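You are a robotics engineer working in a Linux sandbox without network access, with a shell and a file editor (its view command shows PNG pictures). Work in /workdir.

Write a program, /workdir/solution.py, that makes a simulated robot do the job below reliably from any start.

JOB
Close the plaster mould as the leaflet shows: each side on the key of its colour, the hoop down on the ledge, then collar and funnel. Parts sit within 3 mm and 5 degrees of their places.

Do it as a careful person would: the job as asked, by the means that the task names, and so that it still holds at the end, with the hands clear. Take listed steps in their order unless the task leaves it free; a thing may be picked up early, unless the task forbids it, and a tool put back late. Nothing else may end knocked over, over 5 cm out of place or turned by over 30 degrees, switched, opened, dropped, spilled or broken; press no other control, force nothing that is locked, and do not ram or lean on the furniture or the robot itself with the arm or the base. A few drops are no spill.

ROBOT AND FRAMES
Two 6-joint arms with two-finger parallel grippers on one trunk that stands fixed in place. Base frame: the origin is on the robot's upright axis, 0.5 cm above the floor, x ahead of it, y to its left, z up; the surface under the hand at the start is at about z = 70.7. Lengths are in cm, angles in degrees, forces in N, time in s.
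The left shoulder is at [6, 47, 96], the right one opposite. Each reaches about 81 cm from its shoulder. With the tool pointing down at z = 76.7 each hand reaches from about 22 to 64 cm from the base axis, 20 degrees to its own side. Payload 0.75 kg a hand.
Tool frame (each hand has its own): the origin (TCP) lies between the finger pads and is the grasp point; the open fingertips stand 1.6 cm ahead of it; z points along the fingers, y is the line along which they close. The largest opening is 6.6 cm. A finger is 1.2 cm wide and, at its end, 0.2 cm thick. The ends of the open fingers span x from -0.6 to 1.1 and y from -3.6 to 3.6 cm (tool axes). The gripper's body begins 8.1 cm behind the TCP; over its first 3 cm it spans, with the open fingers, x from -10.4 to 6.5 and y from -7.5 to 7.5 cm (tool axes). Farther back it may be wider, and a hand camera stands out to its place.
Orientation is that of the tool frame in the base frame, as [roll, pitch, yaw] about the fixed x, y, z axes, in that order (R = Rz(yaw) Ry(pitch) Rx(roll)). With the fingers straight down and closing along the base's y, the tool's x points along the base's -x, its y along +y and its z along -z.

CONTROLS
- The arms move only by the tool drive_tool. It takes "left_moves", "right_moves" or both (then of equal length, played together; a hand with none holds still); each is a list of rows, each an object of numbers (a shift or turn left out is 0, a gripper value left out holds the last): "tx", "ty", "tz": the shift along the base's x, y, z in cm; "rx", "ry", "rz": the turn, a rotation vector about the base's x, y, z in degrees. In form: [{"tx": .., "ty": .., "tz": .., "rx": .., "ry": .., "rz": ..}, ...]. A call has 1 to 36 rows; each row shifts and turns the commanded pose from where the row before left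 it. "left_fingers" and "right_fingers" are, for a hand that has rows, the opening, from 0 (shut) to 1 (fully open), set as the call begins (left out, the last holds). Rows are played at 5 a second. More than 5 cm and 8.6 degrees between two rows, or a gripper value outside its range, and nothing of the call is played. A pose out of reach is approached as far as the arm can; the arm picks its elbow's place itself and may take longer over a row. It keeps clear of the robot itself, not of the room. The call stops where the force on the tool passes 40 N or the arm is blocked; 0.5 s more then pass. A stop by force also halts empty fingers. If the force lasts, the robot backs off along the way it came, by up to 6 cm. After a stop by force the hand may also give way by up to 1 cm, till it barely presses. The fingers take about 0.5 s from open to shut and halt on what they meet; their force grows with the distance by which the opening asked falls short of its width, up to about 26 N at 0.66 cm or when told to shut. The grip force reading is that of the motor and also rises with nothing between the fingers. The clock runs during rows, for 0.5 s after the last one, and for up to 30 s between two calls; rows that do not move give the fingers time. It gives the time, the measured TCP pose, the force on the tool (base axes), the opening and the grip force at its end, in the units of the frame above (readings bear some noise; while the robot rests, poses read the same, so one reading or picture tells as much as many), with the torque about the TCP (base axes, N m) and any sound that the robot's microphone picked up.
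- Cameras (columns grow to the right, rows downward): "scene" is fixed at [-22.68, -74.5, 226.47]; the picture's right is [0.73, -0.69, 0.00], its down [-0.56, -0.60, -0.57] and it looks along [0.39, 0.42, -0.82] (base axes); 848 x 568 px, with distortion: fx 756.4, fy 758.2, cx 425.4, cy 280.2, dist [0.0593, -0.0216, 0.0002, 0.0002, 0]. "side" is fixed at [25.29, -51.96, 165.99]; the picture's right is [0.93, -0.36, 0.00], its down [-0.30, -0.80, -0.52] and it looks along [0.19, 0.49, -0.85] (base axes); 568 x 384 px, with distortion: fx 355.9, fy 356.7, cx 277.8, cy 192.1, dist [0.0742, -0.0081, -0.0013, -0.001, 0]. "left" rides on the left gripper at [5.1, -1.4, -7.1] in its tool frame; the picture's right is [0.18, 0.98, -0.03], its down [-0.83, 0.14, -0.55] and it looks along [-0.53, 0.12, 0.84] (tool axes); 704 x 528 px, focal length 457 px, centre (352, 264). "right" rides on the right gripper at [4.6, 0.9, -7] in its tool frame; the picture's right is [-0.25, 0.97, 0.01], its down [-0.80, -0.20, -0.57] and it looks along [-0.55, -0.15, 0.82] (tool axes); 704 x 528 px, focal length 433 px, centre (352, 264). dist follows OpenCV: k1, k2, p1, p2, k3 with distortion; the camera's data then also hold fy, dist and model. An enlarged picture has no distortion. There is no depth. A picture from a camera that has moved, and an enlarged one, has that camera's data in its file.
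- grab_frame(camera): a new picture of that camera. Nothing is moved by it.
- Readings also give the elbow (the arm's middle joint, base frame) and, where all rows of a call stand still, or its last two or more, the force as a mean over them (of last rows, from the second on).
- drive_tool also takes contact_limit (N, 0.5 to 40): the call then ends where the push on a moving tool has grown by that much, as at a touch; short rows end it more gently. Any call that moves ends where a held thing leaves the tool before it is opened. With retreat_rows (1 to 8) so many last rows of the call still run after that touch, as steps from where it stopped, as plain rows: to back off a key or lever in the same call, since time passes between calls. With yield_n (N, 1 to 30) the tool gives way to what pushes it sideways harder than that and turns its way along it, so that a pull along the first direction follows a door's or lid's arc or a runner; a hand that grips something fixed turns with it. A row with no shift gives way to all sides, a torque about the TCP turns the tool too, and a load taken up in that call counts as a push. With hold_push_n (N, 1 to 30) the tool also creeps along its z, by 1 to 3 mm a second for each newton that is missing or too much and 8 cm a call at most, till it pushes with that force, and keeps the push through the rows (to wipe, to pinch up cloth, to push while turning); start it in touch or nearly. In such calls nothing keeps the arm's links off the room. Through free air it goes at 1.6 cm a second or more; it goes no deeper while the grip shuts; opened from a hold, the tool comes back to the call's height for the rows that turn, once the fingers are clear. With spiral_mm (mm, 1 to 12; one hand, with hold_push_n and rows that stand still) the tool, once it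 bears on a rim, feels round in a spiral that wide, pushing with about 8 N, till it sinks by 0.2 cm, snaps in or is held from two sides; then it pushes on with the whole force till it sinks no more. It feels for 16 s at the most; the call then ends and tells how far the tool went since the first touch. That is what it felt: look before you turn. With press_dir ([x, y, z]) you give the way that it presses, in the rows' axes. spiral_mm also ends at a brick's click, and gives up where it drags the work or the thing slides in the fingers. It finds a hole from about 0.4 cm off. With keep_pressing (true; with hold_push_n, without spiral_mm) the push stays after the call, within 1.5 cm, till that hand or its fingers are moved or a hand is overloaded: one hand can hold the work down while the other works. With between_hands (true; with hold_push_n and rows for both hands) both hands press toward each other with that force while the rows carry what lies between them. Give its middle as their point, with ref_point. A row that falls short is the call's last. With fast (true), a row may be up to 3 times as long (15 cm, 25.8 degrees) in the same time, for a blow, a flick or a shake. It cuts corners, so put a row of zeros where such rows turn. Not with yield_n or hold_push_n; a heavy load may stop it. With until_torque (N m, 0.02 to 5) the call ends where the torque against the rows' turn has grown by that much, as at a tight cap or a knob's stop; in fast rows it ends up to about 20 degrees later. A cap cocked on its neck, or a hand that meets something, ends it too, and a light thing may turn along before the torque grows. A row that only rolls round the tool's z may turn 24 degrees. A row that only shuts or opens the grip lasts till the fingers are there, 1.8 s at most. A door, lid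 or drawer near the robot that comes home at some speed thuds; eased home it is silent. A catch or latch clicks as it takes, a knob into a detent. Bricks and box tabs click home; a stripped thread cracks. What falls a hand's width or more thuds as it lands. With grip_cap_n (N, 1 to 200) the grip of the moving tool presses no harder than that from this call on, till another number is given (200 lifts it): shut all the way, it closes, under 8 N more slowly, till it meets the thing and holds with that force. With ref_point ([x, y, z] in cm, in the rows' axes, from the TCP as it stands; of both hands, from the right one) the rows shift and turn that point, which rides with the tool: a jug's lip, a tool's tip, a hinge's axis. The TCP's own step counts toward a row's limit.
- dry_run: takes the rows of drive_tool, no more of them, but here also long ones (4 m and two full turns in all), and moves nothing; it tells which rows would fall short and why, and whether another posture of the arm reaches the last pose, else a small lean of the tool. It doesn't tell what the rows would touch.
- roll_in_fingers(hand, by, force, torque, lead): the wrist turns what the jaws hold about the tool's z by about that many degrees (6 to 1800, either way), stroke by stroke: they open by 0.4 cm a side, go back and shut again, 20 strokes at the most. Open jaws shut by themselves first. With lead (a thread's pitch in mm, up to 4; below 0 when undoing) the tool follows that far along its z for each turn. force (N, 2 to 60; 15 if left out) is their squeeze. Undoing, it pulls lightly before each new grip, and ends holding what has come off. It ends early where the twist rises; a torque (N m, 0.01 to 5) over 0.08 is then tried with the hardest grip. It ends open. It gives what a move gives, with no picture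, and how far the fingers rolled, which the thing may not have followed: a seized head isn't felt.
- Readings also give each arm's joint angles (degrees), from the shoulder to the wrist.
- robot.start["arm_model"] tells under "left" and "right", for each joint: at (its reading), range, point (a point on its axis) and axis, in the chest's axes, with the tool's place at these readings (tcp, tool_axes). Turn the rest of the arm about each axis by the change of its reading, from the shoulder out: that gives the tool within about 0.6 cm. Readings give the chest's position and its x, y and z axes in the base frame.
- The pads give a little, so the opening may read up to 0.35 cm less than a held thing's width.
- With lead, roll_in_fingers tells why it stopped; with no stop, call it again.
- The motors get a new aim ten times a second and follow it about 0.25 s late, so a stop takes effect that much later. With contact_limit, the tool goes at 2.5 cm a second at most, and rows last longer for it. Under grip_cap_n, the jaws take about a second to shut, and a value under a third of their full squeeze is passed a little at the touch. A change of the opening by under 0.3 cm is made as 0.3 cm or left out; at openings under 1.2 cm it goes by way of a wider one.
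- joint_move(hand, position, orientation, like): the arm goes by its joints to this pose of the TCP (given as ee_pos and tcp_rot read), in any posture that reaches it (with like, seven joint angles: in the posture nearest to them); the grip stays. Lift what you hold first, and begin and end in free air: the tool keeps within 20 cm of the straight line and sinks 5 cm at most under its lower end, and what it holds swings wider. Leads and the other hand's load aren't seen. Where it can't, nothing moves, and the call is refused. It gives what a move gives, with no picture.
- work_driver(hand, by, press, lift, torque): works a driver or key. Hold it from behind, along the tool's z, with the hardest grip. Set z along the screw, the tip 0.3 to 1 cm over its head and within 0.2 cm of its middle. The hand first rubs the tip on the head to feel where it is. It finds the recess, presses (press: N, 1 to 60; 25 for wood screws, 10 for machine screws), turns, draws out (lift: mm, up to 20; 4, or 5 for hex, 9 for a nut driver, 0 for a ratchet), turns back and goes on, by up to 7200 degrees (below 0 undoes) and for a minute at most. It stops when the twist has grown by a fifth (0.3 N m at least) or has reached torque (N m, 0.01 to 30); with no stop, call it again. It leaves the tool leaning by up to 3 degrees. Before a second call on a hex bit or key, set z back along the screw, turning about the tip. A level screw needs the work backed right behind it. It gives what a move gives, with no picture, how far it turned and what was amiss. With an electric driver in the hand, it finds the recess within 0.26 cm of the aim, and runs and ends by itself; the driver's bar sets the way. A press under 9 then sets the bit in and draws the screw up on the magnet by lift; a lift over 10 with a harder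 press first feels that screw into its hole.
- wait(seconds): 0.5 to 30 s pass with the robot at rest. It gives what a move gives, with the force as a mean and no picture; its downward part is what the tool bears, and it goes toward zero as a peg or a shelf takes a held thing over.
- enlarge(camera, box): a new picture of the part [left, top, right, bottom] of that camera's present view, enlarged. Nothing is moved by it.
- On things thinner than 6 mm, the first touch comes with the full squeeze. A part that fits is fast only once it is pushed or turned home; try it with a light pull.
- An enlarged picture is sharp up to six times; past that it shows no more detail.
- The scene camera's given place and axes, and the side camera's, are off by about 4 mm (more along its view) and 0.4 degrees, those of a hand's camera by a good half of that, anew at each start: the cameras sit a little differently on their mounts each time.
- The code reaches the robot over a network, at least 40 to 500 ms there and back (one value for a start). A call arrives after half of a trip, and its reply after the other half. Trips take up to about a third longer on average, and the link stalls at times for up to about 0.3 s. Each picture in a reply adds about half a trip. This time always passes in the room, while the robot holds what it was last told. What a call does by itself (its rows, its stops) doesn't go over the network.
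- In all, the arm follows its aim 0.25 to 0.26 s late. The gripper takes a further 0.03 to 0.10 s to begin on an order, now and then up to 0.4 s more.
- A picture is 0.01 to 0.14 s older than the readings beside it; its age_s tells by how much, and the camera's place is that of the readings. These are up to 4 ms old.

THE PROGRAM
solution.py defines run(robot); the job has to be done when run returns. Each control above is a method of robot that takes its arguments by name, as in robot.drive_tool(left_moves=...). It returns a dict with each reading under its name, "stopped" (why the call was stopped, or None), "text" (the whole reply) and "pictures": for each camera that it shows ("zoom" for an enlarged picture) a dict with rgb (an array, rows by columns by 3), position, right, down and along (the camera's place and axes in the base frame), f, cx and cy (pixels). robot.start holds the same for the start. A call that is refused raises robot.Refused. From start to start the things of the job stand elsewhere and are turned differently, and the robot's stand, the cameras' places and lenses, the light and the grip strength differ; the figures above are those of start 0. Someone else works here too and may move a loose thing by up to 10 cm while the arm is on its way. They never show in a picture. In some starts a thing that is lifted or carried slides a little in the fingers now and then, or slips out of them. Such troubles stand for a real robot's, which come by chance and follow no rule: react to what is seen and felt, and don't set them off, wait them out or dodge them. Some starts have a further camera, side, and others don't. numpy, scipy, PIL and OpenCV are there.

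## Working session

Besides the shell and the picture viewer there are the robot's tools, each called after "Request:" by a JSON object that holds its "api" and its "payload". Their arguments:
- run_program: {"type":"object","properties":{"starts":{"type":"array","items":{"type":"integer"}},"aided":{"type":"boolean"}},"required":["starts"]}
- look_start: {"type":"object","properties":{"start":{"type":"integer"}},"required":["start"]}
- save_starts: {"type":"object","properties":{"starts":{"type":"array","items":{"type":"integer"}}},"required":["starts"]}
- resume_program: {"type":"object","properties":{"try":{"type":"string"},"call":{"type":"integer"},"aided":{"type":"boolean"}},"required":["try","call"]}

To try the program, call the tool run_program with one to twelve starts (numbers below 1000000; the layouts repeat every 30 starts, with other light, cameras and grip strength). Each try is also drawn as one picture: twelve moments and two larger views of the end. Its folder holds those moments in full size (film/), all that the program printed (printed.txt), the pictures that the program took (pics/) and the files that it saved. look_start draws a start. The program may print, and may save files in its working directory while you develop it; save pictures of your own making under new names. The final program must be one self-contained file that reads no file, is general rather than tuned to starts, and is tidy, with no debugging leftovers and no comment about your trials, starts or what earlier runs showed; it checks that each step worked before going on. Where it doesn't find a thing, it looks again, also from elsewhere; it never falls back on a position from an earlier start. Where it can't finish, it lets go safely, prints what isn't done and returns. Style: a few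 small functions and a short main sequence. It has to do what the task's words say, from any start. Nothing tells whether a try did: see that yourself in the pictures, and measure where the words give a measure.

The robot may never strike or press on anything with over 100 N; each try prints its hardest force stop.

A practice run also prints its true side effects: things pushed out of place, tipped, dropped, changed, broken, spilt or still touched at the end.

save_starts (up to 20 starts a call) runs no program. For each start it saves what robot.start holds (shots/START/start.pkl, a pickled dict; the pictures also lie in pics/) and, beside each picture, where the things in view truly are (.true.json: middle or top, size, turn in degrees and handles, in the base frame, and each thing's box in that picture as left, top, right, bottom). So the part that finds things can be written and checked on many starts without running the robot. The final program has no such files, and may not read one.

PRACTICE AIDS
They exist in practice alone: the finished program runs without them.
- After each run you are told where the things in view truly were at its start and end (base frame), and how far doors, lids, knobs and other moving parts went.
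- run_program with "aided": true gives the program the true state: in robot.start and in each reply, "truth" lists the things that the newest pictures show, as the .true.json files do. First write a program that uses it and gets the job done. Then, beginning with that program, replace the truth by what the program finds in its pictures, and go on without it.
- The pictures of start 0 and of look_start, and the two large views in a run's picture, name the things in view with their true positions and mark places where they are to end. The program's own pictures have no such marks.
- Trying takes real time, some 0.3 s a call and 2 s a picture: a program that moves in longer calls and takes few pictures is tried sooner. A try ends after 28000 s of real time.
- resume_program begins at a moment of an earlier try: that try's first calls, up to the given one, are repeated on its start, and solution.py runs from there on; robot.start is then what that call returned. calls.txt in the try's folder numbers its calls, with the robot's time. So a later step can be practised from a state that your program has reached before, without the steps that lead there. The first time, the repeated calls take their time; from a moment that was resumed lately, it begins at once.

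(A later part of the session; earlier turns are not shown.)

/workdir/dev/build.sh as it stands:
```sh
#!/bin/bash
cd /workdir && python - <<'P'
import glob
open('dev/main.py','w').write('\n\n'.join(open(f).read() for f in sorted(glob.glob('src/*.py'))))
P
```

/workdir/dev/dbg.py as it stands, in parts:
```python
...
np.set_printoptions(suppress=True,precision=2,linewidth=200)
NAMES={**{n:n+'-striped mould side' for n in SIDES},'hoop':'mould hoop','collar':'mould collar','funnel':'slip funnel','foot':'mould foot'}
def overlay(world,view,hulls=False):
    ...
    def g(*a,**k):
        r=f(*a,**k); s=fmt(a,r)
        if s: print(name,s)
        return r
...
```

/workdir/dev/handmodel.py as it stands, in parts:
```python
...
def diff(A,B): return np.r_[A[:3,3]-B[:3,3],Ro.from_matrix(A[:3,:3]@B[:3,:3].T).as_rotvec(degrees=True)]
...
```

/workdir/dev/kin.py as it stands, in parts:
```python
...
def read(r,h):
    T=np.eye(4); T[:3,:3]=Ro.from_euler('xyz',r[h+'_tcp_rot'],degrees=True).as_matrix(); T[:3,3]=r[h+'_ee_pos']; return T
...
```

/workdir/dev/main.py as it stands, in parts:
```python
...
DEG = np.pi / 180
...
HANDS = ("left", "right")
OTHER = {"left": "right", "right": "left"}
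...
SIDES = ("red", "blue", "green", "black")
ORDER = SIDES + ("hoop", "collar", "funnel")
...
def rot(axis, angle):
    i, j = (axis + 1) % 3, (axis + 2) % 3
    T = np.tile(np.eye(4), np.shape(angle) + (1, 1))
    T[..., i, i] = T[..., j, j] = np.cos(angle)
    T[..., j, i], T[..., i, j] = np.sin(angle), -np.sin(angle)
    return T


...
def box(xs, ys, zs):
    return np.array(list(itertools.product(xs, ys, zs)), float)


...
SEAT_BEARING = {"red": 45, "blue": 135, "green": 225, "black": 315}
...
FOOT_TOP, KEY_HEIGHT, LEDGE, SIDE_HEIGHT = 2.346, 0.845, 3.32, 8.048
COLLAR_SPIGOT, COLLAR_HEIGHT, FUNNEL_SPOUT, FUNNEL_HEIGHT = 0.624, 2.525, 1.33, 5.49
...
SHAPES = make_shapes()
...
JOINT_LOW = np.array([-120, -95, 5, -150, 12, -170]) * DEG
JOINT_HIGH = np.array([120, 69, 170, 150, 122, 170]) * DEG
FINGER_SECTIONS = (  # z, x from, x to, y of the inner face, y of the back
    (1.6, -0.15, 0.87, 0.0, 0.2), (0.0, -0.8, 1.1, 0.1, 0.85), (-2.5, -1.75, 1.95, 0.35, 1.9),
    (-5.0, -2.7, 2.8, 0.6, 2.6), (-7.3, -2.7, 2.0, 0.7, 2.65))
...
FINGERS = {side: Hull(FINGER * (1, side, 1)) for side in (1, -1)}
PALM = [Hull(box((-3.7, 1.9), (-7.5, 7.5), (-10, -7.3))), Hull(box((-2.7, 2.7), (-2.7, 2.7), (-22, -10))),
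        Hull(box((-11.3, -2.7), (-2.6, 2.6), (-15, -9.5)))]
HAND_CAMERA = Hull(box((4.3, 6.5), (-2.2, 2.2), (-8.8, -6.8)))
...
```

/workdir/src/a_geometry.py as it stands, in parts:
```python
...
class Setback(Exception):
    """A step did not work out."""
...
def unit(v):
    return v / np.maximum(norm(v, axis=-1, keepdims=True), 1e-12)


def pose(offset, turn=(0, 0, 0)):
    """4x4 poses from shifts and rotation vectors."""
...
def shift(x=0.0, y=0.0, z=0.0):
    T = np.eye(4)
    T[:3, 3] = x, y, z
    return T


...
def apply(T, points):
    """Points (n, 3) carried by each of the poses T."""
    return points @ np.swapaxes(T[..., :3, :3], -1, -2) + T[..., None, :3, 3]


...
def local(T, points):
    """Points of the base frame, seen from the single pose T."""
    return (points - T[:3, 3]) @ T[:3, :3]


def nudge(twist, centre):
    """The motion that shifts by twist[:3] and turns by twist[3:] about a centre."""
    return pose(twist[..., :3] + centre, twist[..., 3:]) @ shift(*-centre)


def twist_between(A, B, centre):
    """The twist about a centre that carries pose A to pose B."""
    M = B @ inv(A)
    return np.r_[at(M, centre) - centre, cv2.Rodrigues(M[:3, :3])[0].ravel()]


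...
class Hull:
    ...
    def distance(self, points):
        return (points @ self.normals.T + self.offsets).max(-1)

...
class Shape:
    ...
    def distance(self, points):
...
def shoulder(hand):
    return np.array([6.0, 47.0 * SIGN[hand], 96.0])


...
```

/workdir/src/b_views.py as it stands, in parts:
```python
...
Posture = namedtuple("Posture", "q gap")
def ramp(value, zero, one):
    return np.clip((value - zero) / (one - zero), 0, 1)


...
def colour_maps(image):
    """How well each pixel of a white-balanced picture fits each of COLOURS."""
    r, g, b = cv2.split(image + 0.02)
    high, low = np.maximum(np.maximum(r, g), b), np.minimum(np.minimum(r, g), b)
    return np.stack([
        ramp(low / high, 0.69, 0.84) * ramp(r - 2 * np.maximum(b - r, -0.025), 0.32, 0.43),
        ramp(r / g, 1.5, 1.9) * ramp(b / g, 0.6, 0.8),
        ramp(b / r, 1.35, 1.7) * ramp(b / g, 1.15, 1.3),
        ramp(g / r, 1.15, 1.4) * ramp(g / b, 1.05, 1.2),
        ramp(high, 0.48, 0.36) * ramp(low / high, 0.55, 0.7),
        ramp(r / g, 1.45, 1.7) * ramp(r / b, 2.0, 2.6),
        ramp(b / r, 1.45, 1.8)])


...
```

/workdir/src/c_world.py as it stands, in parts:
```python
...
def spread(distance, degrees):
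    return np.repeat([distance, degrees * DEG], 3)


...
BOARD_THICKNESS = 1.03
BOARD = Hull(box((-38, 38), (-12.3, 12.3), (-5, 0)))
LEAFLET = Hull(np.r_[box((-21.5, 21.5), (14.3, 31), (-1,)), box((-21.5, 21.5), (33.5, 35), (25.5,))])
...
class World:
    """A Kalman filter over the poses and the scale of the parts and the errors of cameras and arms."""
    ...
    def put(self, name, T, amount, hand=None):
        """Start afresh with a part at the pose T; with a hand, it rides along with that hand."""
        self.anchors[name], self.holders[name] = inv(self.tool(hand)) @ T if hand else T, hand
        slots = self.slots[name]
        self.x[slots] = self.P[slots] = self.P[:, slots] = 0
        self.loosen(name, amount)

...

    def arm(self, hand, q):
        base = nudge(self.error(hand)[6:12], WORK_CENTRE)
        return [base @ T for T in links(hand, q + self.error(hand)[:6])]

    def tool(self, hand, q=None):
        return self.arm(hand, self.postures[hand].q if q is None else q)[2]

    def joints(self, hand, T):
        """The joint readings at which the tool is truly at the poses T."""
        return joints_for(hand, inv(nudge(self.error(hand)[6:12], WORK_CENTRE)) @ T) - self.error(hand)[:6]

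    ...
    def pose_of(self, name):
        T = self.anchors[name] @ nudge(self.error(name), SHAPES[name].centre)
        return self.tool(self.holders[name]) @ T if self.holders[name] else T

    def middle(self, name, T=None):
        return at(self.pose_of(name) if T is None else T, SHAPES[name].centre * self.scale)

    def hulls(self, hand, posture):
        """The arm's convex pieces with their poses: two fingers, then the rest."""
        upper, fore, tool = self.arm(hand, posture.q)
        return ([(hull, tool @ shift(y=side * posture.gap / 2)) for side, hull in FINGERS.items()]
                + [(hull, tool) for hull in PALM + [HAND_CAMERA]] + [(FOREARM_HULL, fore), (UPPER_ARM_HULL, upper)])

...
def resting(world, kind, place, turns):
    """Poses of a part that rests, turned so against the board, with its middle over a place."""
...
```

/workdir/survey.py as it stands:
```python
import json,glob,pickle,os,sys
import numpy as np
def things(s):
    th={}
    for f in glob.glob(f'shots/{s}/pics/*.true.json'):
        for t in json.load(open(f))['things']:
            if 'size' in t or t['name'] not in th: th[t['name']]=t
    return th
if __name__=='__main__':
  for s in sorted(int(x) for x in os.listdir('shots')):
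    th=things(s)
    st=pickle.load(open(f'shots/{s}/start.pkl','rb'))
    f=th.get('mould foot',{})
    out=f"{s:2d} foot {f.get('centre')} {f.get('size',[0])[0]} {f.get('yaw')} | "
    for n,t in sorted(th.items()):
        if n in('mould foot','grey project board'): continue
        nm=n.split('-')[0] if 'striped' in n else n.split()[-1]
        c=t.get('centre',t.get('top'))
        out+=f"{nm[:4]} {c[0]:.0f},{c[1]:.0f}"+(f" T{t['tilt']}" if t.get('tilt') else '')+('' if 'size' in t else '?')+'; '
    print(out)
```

```bash
cd /workdir && python - <<'EOF'
p='src/b_views.py'; s=open(p).read()
s=s.replace("ramp(r / g, 1.45, 1.7) * ramp(r / b, 2.0, 2.6)","ramp(r / g, 1.36, 1.52) * ramp(r / b, 1.6, 2.0)").replace("ramp(b / r, 1.45, 1.8)]","ramp(b / r, 1.35, 1.65)]")
open(p,'w').write(s)
EOF
cat > src/d_plan.py <<'EOF'
# ---------------------------------------------------------------- room to move

def surface_points(hull, step):
    """Points on the faces of a box."""
    low, high = hull.corners.min(0), hull.corners.max(0)
    points = box(*(np.linspace(a, b, int((b - a) / step) + 2) for a, b in zip(low, high)))
    return points[hull.distance(points) > -0.01]


def finger_points(heights, across, faces):
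    """Points on the inner face (0) or the back (1) of the finger on the tool's +y side."""
    z, x0, x1, inner, back = np.array(FINGER_SECTIONS[::-1]).T
    return np.array([((1 - 0.2 * face) * np.interp(h, z, x0 + t * (x1 - x0)), np.interp(h, z, (inner, back)[face]), h)
                     for h in heights for t in np.linspace(0, 1, across) for face in faces])


PAD_POINTS = finger_points(np.arange(1.6, -4, -0.4), 4, (0,))
FINGER_POINTS = finger_points((1.6, 0.8, 0, -0.8, -1.6, -2.5, -3.7, -5, -7), 2, (0, 1))
PALM_POINTS = np.vstack([surface_points(hull, 4) for hull in PALM + [HAND_CAMERA]])
LEAST_ELBOW = 31 * DEG


def hand_points(gaps):
    """Points on the fingers, then on the rest of the hand, in the tool's frame, for each opening."""
    finger = FINGER_POINTS + np.multiply.outer(gaps, (0, 0.5, 0))[..., None, :]
    palm = np.broadcast_to(PALM_POINTS, np.shape(gaps) + PALM_POINTS.shape)
    return np.concatenate([finger, finger * (1, -1, 1), palm], axis=-2)


def clearance(world, points, but=None):
    """Distances, up to 5 cm, from points to the table and to all that is on it but the named part."""
    on_board = local(world.board, points)
    room = np.minimum(on_board[..., 2] + BOARD_THICKNESS, 5)
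    low = on_board[..., 2] < 5
    room[low] = np.minimum(room[low], BOARD.distance(on_board[low]))
    far = on_board[..., 1] > 9
    if world.leaflet is not None:
        room[far] = np.minimum(room[far], LEAFLET.distance(local(world.leaflet, points[far])) - 0.5)
    for name in world.anchors.keys() - {but}:
        near = ((points - world.middle(name)) ** 2).sum(-1) < (SHAPES[name].radius + 5) ** 2
        inside = local(world.pose_of(name), points[near]) / world.scale
        room[near] = np.minimum(room[near], SHAPES[name].distance(inside))
    return room


def strain(q):
    """How awkward postures are; infinite out of reach."""
    slack = np.minimum(q - JOINT_LOW, JOINT_HIGH - q).min(-1) / DEG
    bend = (q[..., 2] - LEAST_ELBOW) / DEG
    return np.where((slack < 0) | (bend < 0), np.inf, 2 * ramp(slack, 20, 0) ** 2 + 3 * ramp(bend, 18, 0) ** 2)


def reach_for(world, hand, poses):
    """Joint angles for the poses; where one is out of reach, the tool leans toward the shoulder."""
    poses = poses.copy()
    for _ in range(40):
        q = world.joints(hand, poses)
        short = q[:, 2] < LEAST_ELBOW - 3 * DEG
        if not short.any():
            break
        axes = unit(np.cross(poses[short, :3, 2], poses[short, :3, 3] - shoulder(hand)))
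        poses[short, :3, :3] = pose((0, 0, 0), axes * 0.7 * DEG)[:, :3, :3] @ poses[short, :3, :3]
    return q


def straight(A, B):
    """Poses on the straight way from A to B."""
    twist = twist_between(A, B, A[:3, 3])
    return nudge(np.linspace(0, 1, 2 + int(norm(twist[:3]) + 15 * norm(twist[3:])))[:, None] * twist, A[:3, 3]) @ A


def route(world, hand, goal):
    """Joint angles that go up, across and down to the goal, no higher than is needed to keep clear."""
    start, held = world.postures[hand], world.held_by(hand)
    A, B = world.tool(hand), world.tool(hand, goal)
    body = hand_points(start.gap)
    if held:
        body = np.vstack([body, apply(inv(A) @ world.pose_of(held), SHAPES[held].skin * world.scale)])

    def room(path):
        points = apply(world.tool(hand, path), body)
        arm = min(hull.distance(local(T, points)).min() for hull, T in world.hulls(OTHER[hand], world.postures[OTHER[hand]]))
        return min(clearance(world, points, held).min(), arm)

    best = (-0.5, None)
    for height in min(A[2, 3], B[2, 3]) + np.arange(0, 32, 2.0):
        up, down = (reach_for(world, hand, straight(T, shift(z=max(height - T[2, 3], 0)) @ T)) for T in (A, B))
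        up[0], down[0] = start.q, goal
        spare = min(room(leg) - min(room(leg[:1]) - 0.2, 0.6) for leg in (up, down))
        swing = np.linspace(up[-1], down[-1], 30)
        direct = world.tool(hand, swing)
        direct[:, :3, 3] = np.linspace(direct[0, :3, 3], direct[-1, :3, 3], 30)
        for across in (reach_for(world, hand, direct), swing):
            path = np.vstack([up, across, down[::-1]])
            allowed = (path > JOINT_LOW - 4 * DEG).all() and (path < JOINT_HIGH + 3 * DEG).all()
            if allowed and np.abs(np.diff(path, axis=0)).max() < 20 * DEG:
                best = max(best, (min(spare, room(across) - 2.2), path), key=lambda option: option[0])
            if best[0] >= 0:
                return best[1]
    if best[1] is None:
        raise Setback(f"the {hand} arm has no free way")
    return best[1]


# ---------------------------------------------------------------- grips

Grips = namedtuple("Grips", "pose width opening cost")
FINGERS_DOWN = rot(Z, -90 * DEG) @ rot(Y, 180 * DEG)
FINGERTIP = shift(-0.36, 0, -1.6)


def pinch(place, lean, cant=0):
    """The tool with its fingertips at a place, closing along its x, leaning toward its -y and canted toward its x."""
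    return place @ rot(Y, cant * DEG) @ rot(X, lean * DEG) @ FINGERS_DOWN


def rim_pinches(bearings, radius, top, depths, leans, cants):
    """Pinches of a round wall from its rim, with their costs."""
    for bearing, (depth, extra), lean, cant in itertools.product(bearings, depths, leans, cants):
        for ahead in {round(lean / 90, 1), round(lean / 35, 1)}:
            place = rot(Z, bearing * DEG) @ shift(radius - 0.5 * depth * cant * DEG, ahead, top - depth)
            yield pinch(place, lean, cant), extra + (lean / 50) ** 2 + abs(cant) / 9


def side_pinches():
    for T, cost in rim_pinches(range(-36, 37, 9), 4.5, SIDE_HEIGHT, ((2.2, 0), (1.4, 0.6)), range(-60, 61, 10), (0, 8, 16)):
        bearing = np.arctan2(T[1, 3], T[0, 3]) / DEG
        if abs(bearing) < 37:
            yield T, cost + (bearing / 40) ** 2
    for end, height, lean in itertools.product((1, -1), (4.8, 6), (50, 60, 70, 80, 90)):
        yield pinch(rot(Z, -end * 38 * DEG) @ shift(4.5, end * 1.0, height), end * lean), 2.5
    for bearing, lean in itertools.product((-16, -8, 0, 8, 16), range(-45, 46, 15)):
        if abs(lean + bearing) < 35:
            depth = 5.62 + 0.5 * abs(np.sin(lean * DEG))
            yield pinch(rot(Z, bearing * DEG) @ shift(depth, 0, LEDGE / 2) @ rot(Y, 90 * DEG), lean), 5 + (lean / 10) ** 2


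def pinches(name):
    if name in SIDES:
        return side_pinches()
    if name == "hoop":
        return ((pinch(rot(Z, bearing * DEG) @ shift(0, lean / 110 - 7.7, 0.35 + abs(lean) / 150), lean),
                 ((lean - 30) / 35) ** 2) for bearing in (90, 270) for lean in range(-30, 76, 5))
    if name == "collar":
        return rim_pinches(range(0, 360, 15), 3.9, COLLAR_HEIGHT, ((1.4, 0), (0.9, 0.6)), range(-60, 61, 10), (0,))
    return rim_pinches(range(0, 360, 15), 4.35, FUNNEL_HEIGHT, ((1.1, 0), (0.7, 0.6)), range(-60, 61, 10), (0,))


def make_grips(name, scale):
    """Ways to hold a part, as tool poses in its frame, centred between where the two pads touch."""
    poses, costs = map(np.array, zip(*pinches(name)))
    poses[:, :3, 3] *= scale
    poses, costs = np.vstack([poses @ FINGERTIP, poses @ rot(Z, np.pi) @ FINGERTIP]), np.tile(costs, 2)
    touches = []
    for side in (1, -1):
        travel = np.full(len(poses), 2.6)
        for _ in range(8):
            pads = (PAD_POINTS + travel[:, None, None] * (0, 1, 0)) * (1, side, 1)
            travel -= SHAPES[name].distance(apply(poses, pads) / scale).min(1) * 0.9
        touches.append(travel)
    widths = touches[0] + touches[1]
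    poses = poses @ pose(np.outer(touches[0] - touches[1], (0, 0.5, 0)))
    wall = {"hoop": 1.28, "collar": 2.87, "funnel": 0.31}.get(name, 2.0)
    excess = widths - scale * np.where(np.abs(poses[:, 2, 1]) > 0.9, LEDGE, wall)
    sound = (excess > -0.25) & (excess < 0.9)
    return Grips(poses[sound], widths[sound], widths[sound] + 1.8, (costs + 3 * np.maximum(excess, 0))[sound])


# ---------------------------------------------------------------- planning

Plan = namedtuple("Plan", "cost hand grip kind target")


def seat(world, name):
    """Where a part belongs."""
    height = {"hoop": LEDGE, "collar": SIDE_HEIGHT - COLLAR_SPIGOT,
              "funnel": SIDE_HEIGHT - COLLAR_SPIGOT + COLLAR_HEIGHT - FUNNEL_SPOUT}.get(name, 0)
    return world.pose_of("foot") @ shift(z=(FOOT_TOP + height) * world.scale) @ rot(Z, SEAT_BEARING.get(name, 0) * DEG)


def symmetries(name):
    return rot(Z, np.arange(0, 360, 360 if name in SIDES else 180 if name == "hoop" else 15) * DEG)


def lead_in(name):
    """Where a part waits, seen from its seat, before it is lowered."""
    return shift(1.6, 0, 2.2) if name in SIDES else shift(z={"hoop": 6.5, "collar": 2.2, "funnel": 2.9}[name])


def holding_costs(world, name, hand, grips, poses, lift):
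    """What it costs to hold the part at each pose by each grip, with room to make the lift and to let go."""
    tools = poses[:, None] @ grips.pose
    costs = np.maximum(strain(world.joints(hand, tools)), strain(world.joints(hand, pose(lift) @ tools)))
    for i, row in enumerate(costs):
        usable = np.isfinite(row)
        if usable.any():
            room = clearance(world, apply(tools[i, usable], hand_points(grips.opening[usable])), name)
            shut = clearance(world, apply(tools[i, usable], hand_points(grips.width[usable])[:, :-len(PALM_POINTS)]), name)
            fingers = np.minimum(room[:, :shut.shape[1]], shut).min(1)
            palm = room[:, shut.shape[1]:].min(1)
            row[usable] += np.where((fingers < 0) | (palm < 0.4), np.inf, ramp(fingers, 0.4, 0) + 2 * ramp(palm, 2, 0.4))
    return costs


def free_spots(world, name):
    """Upright poses on the board, or on the table before it, where there is room to set the part down."""
    shape, spots = SHAPES[name], []
    reach = {"hoop": 6.5, "collar": 4, "funnel": 3.5}.get(name, 5)
    places = apply(world.board, box(np.arange(-32, 33, 2.0), (reach - 12, 0, 12 - reach, -13.3 - reach), (0,)))
    for place in sorted(places, key=lambda p: max(norm(p - shoulder(hand)) for hand in HANDS)):
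        crowded = any(norm((world.middle(other) - place)[:2]) < SHAPES[other].radius + shape.radius - 0.5
                      for other in world.anchors.keys() - {name})
        if not crowded and local(world.board, place)[1] - reach > -24 and all(norm(place - p) > 7 for p in spots):
            spots.append(place)
    turns = rot(Z, np.arange(0, 360 / len(symmetries(name)), 30) * DEG)
    return np.array([T for place in spots[:6] for T in resting(world, name, place, turns)]).reshape(-1, 4, 4)


def handover_poses(world, name):
    """Poses of the part in the air between the arms."""
    turns = np.array([rot(Z, a * DEG) @ rot(X, b * DEG) @ rot(Z, c * DEG) for a in (-45, 0, 45)
                      for b in (-70, -35, 35, 70) for c in range(0, 360, 30)])
    turns[:, :3, 3] = (40, 0, world.board[2, 3] + 21) - world.middle(name, turns)
    return turns


def hands_apart(grips, index, others):
    """The room between one hand at a grip and the other hand at each of some other grips."""
    points = apply(inv(grips.pose[index]) @ others.pose, hand_points(others.opening))
    gaps = [hull.distance(points - (0, side * grips.opening[index] / 2, 0)) for side, hull in FINGERS.items()]
    return np.min(gaps + [hull.distance(points) - 2 for hull in PALM + [HAND_CAMERA]], axis=(0, 2))


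def some(grips, which):
    return Grips(*(field[which] for field in grips))


class Planner:
    """Finds the cheapest chain of grips that brings a part to its seat, by way of the table or the other hand."""

    def __init__(self, world, name):
        self.world, self.name, self.grips = world, name, make_grips(name, world.scale)
        self.detours = None

    def costs(self, hand, grips, poses, lift=(0, 0, 3)):
        return holding_costs(self.world, self.name, hand, grips, poses, lift)

    def to_seat(self, hand, grips):
        home = seat(self.world, self.name)
        seats = home @ symmetries(self.name)
        return "seat", seats, self.costs(hand, grips, seats, home[:3, :3] @ lead_in(self.name)[:3, 3])

    def survey_detours(self):
        """For places on the table and in the air: what it costs to finish from there."""
        finish = {hand: self.to_seat(hand, self.grips)[2].min(0) + self.grips.cost for hand in HANDS}
        spots, air = free_spots(self.world, self.name), handover_poses(self.world, self.name)
        on_spot = {hand: self.costs(hand, self.grips, spots) for hand in HANDS}
        for _ in range(2):
            from_spot = 4 + np.min([(on_spot[hand] + finish[hand]).min(1) for hand in HANDS], axis=0)
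            for hand in HANDS:
                via = (on_spot[hand] + from_spot[:, None]).min(0, initial=np.inf) + self.grips.cost
                finish[hand] = np.minimum(finish[hand], via)
        takers = {hand: some(self.grips._replace(cost=finish[hand]), self.grips.cost < 1.6) for hand in HANDS}
        from_air = {hand: 7 + self.costs(hand, takers[hand], air) + takers[hand].cost for hand in HANDS}
        self.detours = spots, from_spot, air, takers, from_air

    def to_table(self, hand, grips):
        spots, from_spot = self.detours[:2]
        return "table", spots, self.costs(hand, grips, spots) + from_spot[:, None]

    def to_other_hand(self, hand, grips):
        air, takers, from_air = self.detours[2:]
        costs = self.costs(hand, grips, air)
        for i in range(len(grips.pose)):
            costs[:, i] += (from_air[OTHER[hand]] + crowding(grips, i, takers[OTHER[hand]])).min(1)
        return "air", air, costs

    def cheapest(self, starts, way):
        best = Plan(np.inf, None, None, None, None)
        for hand, grips in starts.items():
            kind, targets, costs = way(hand, grips)
            costs = costs + grips.cost
            if costs.min(initial=np.inf) < best.cost:
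                target, grip = np.unravel_index(costs.argmin(), costs.shape)
                best = Plan(costs.min(), hand, some(grips, grip), kind, targets[target])
        return best

    def plan(self, starts):
        """The first leg of the best chain that begins with one of these grips, given for each hand."""
        best = self.cheapest(starts, self.to_seat)
        for way, worth in ((self.to_table, 6.5), (self.to_other_hand, 14)):
            if best.cost > worth:
                if self.detours is None:
                    self.survey_detours()
                best = min(best, self.cheapest(starts, way), key=lambda plan: plan.cost)
        if best.hand is None:
            raise Setback(f"no grip brings the {self.name} part to its place")
        return best

    def present_grip(self):
        hand = self.world.holders[self.name]
        gap = np.array([self.world.postures[hand].gap + 0.2])
        return Grips((inv(self.world.pose_of(self.name)) @ self.world.tool(hand))[None], gap, gap + 1, np.zeros(1))

    def plan_taking(self):
        """How to take the part from where it lies, or from the hand that holds it."""
        giver, starts = self.world.holders[self.name], {}
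        for hand in set(HANDS) - {giver}:
            costs = self.grips.cost + self.costs(hand, self.grips, self.world.pose_of(self.name)[None])[0]
            if giver:
                costs += crowding(self.present_grip(), 0, self.grips)
            starts[hand] = some(self.grips._replace(cost=costs), np.isfinite(costs))
        return self.plan(starts)

    def plan_carrying(self):
        """Where to bring the part, as it now sits in the hand."""
        return self.plan({self.world.holders[self.name]: self.present_grip()})


def crowding(grips, index, others):
    room = hands_apart(grips, index, others)
    return np.where(room < 0.8, np.inf, 2 * ramp(room, 2.5, 0.8))
EOF
python - <<'EOF'
p='/workdir/src/c_world.py'; s=open(p).read()
s=s.replace("""    def arm(self, hand, q):""","""    def held_by(self, hand):
        return next((name for name, holder in self.holders.items() if holder == hand), None)

    def arm(self, hand, q):""")
open(p,'w').write(s)
EOF
dev/build.sh; cat > dev/t_plan.py <<'EOF'
import sys,pickle,time,glob; sys.path.insert(0,'dev'); sys.path.insert(0,'.')
from dbg import *
from survey import things
def world_of(s):
    th=things(s); w=World(); f=th['mould foot']; w.x[w.slots['scale']]=f['size'][0]/14-1.03
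    for n,k in NAMES.items():
        t=th[k]; tilt=t.get('tilt',0); tilt=-93 if tilt==93 else tilt if tilt>30 else 0
        T=rot(Z,(t['yaw']+(90 if n=='hoop' else 0))*DEG)@rot(Y,tilt*DEG); T[:3,3]=t['centre']-w.middle(n,T); w.put(n,T,spread(.1,1))
    w.board=w.pose_of('foot'); w.leaflet=w.board@shift(8 if s==20 else 0)
    w.postures={h:Posture(np.array([0,-.5,2,0,1,0.]),6.6) for h in HANDS}
    return w
def desc(g):
    G=g.pose; return 'L%.0f/C%.0f/w%.1f'%(np.degrees(np.arccos(-G[2,2])),np.degrees(np.arcsin(min(1,abs(G[2,1])))),g.width)
if __name__=='__main__':
  for s in map(int,sys.argv[1:]):
    w=world_of(s); out=f'{s}:'; t0=time.time()
    for n in ORDER:
        P=Planner(w,n); out+=f' |{n[:4]}'
        if s==0: out+=f'({len(P.grips.cost)})'
        for k in range(4):
            try: p=P.plan_taking()
            except Setback: out+=' FAIL'; break
            out+=(f' {p.cost:.1f}' if k==0 else '')+f' {p.hand[0]}{desc(p.grip).replace("/C0","").split("/w")[0]}'+('' if p.kind=='seat' else '>'+p.kind.upper())
            if p.kind=='seat': break
            w.postures[p.hand]=Posture(w.joints(p.hand,p.target@p.grip.pose),p.grip.width)
            w.put(n,p.target,spread(.1,1),p.hand if p.kind=='air' else None)
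        w.put(n,seat(w,n),spread(.1,1))
    print(out,'%.0fs'%(time.time()-t0),flush=True)
EOF
export OMP_NUM_THREADS=1 OPENBLAS_NUM_THREADS=1; (python dev/t_plan.py $(seq 0 14) > /tmp/o1 2>&1 &  python dev/t_plan.py $(seq 15 29) > /tmp/o2 2>&1; wait); cat /tmp/o1 /tmp/o2
```

```text
0: |red(2014) 5.9 rL20>TABLE rL30 |blue(2014) 5.5 lL10>TABLE lL30 |gree(2014) 2.5 lL13/C8 |blac(2014) 3.8 rL31/C8 |hoop(84) 2.4 lL35 |coll(1536) 1.5 rL30 |funn(1872) 1.2 rL40 20s
1: |red 0.9 rL20 |blue 6.7 lL30>TABLE lL40 |gree 14.7 lL90>AIR rL20 |blac 1.2 rL20 |hoop 5.0 lL10>TABLE lL40 |coll 0.7 rL20 |funn 0.3 rL20 21s
2: |red 7.5 rL0>TABLE rL60 |blue 5.9 lL10>TABLE lL40 |gree 4.6 lL31/C8 |blac 7.3 rL10>TABLE lL40 |hoop 10.9 lL50>TABLE rL50 |coll 5.8 rL50 |funn 3.8 rL50 28s
3: |red 6.9 rL10>TABLE rL60 |blue 1.4 lL30 |gree 7.7 rL30>TABLE lL30 |blac 1.4 lL30 |hoop 0.7 lL35 |coll 5.1 rL50 |funn 4.0 rL50 17s
4: |red 0.3 rL0 |blue 2.4 rL30 |gree 4.5 lL0>TABLE rL0 |blac 5.2 lL20>TABLE rL0 |hoop 5.7 lL15>TABLE rL30 |coll 0.4 rL10 |funn 0.1 rL10 28s
5: |red 2.0 rL40 |blue 13.2 rL90/C90>AIR lL30 |gree 1.2 rL30 |blac 6.5 rL20>TABLE lL30 |hoop 0.0 lL30 |coll 1.4 rL30 |funn 1.0 rL30 21s
6: |red 5.7 rL0>TABLE rL40 |blue 6.0 rL20>TABLE lL30 |gree 5.8 lL0>TABLE rL40 |blac 1.6 lL30 |hoop 0.9 lL35 |coll 1.7 rL40 |funn 1.0 rL40 33s
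7: |red 2.1 lL40 |blue 5.5 lL34/C16 |gree 18.4 lL90>AIR rL10>TABLE lL10 |blac 0.4 lL10 |hoop 0.0 lL30 |coll 7.0 rL40>TABLE lL10 |funn 4.3 rL10>TABLE lL10 27s
8: |red 1.2 rL10 |blue 6.3 rL10>TABLE lL50 |gree 5.1 rL60 |blac 8.6 lL31/C8>TABLE rL10 |hoop 2.9 lL50 |coll 0.6 rL20 |funn 0.4 rL20 22s
9: |red 1.1 rL30 |blue 1.4 lL10 |gree 1.3 lL20 |blac 3.1 rL21/C8 |hoop 0.0 lL35 |coll 1.4 rL30 |funn 0.8 rL30 2s
10: |red 5.9 lL60 |blue 4.8 rL10>TABLE lL10 |gree 1.1 rL20 |blac 0.5 lL10 |hoop 0.0 lL30 |coll 0.7 rL20 |funn 0.7 rL20 12s
11: |red 7.5 rL10>TABLE lL50 |blue 1.1 lL30 |gree 0.9 lL10 |blac 5.2 lL10>TABLE lL20 |hoop 0.7 lL15 |coll 8.9 rL40>TABLE lL30 |funn 4.8 rL10>TABLE lL20 34s
12: |red 7.4 lL10>TABLE lL50 |blue 0.5 lL10 |gree 3.2 rL60 |blac 8.8 rL60>TABLE lL10 |hoop 0.0 lL30 |coll 7.0 rL50 |funn 4.9 rL50 28s
13: |red 0.4 rL10 |blue 0.9 lL20 |gree 0.4 rL10 |blac 0.3 rL0 |hoop 0.0 lL25 |coll 0.3 rL10 |funn 0.2 rL10 4s
14: |red 3.8 rL20 |blue 13.6 rL90/C90>AIR lL20 |gree 1.3 lL10 |blac 2.5 rL30 |hoop 0.3 lL30 |coll 1.4 rL30 |funn 0.7 rL30 13s
15: |red 6.0 rL10>TABLE rL40 |blue 9.0 lL40>TABLE lL60 |gree 6.3 lL10>TABLE rL40 |blac 5.0 rL34/C16 |hoop FAIL |coll 1.9 rL40 |funn 1.2 rL40 29s
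16: |red 21.8 rL90/C90>AIR lL10>TABLE rL60 |blue 8.3 lL52/C16 |gree 4.4 lL25/C16 |blac 8.8 rL40>TABLE lL30 |hoop 1.3 lL35 |coll 7.3 rL20>TABLE lL40 |funn 5.6 rL10>TABLE lL40 40s
17: |red 6.5 lL10>TABLE rL40 |blue 2.0 lL40 |gree 6.6 rL20>TABLE lL20 |blac 1.0 lL20 |hoop 0.1 lL30 |coll 2.4 rL40 |funn 2.0 rL50 21s
18: |red 1.9 rL30 |blue 0.8 lL20 |gree 1.2 lL20 |blac 5.7 rL20>TABLE lL20 |hoop 0.0 lL35 |coll 1.7 rL40 |funn 1.1 rL40 12s
19: |red 2.3 rL50 |blue 8.5 lL90 |gree 2.9 rL50 |blac 6.1 lL40 |hoop 0.7 lL35 |coll 4.8 rL50 |funn 2.1 rL50 9s
20: |red 1.1 rL20 |blue 1.2 lL30 |gree FAIL |blac 6.0 lL20>TABLE rL20 |hoop 0.2 lL30 |coll 0.6 rL20 |funn 0.4 rL20 22s
21: |red 1.8 rL40 |blue 5.7 rL10>TABLE lL40 |gree 4.1 lL31/C8 |blac 2.9 lL30 |hoop 3.2 lL50 |coll 2.0 rL40 |funn 1.9 rL40 11s
22: |red 4.7 lL0>TABLE rL10 |blue 3.3 lL10 |gree 0.4 rL10 |blac 0.3 rL0 |hoop 0.4 lL30 |coll 0.3 rL0 |funn 0.2 rL10 19s
23: |red 0.3 rL10 |blue 5.1 rL10>TABLE lL20 |gree 0.6 rL10 |blac 1.3 lL30 |hoop 0.0 lL30 |coll 0.3 rL10 |funn 0.0 rL0 15s
24: |red 0.8 rL20 |blue 2.3 lL30 |gree 1.4 lL20 |blac 1.8 rL20 |hoop 0.0 lL30 |coll 0.6 rL20 |funn 0.6 rL20 2s
25: |red 5.2 lL0>TABLE rL20 |blue 0.5 lL10 |gree 0.9 rL20 |blac 13.3 rL90/C90>AIR lL10 |hoop 0.0 lL30 |coll 0.7 rL20 |funn 0.6 rL20 25s
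26: |red 7.9 rL50>TABLE rL20 |blue 6.9 rL60 |gree FAIL |blac 1.8 rL20 |hoop 8.1 lL5>TABLE rL45 |coll 0.6 rL20 |funn 0.4 rL20 26s
27: |red 0.9 rL20 |blue 1.4 lL30 |gree 3.7 lL21/C8 |blac 5.6 rL30 |hoop 0.8 lL40 |coll 0.9 rL20 |funn 0.8 rL30 2s
28: |red 2.8 rL40 |blue 8.2 lL40>TABLE lL50 |gree 5.9 lL10>TABLE rL40 |blac 9.9 rL30>TABLE rL25/C16 |hoop 9.5 lL20>AIR rL40 |coll 1.8 rL40 |funn 1.1 rL40 26s
29: |red 7.0 lL10>TABLE rL40 |blue 8.3 rL10>TABLE lL50 |gree 5.2 rL60 |blac 19.0 lL90/C90>AIR rL13/C8 |hoop 0.8 lL40 |coll 1.4 rL30 |funn 0.7 rL30 27s
```

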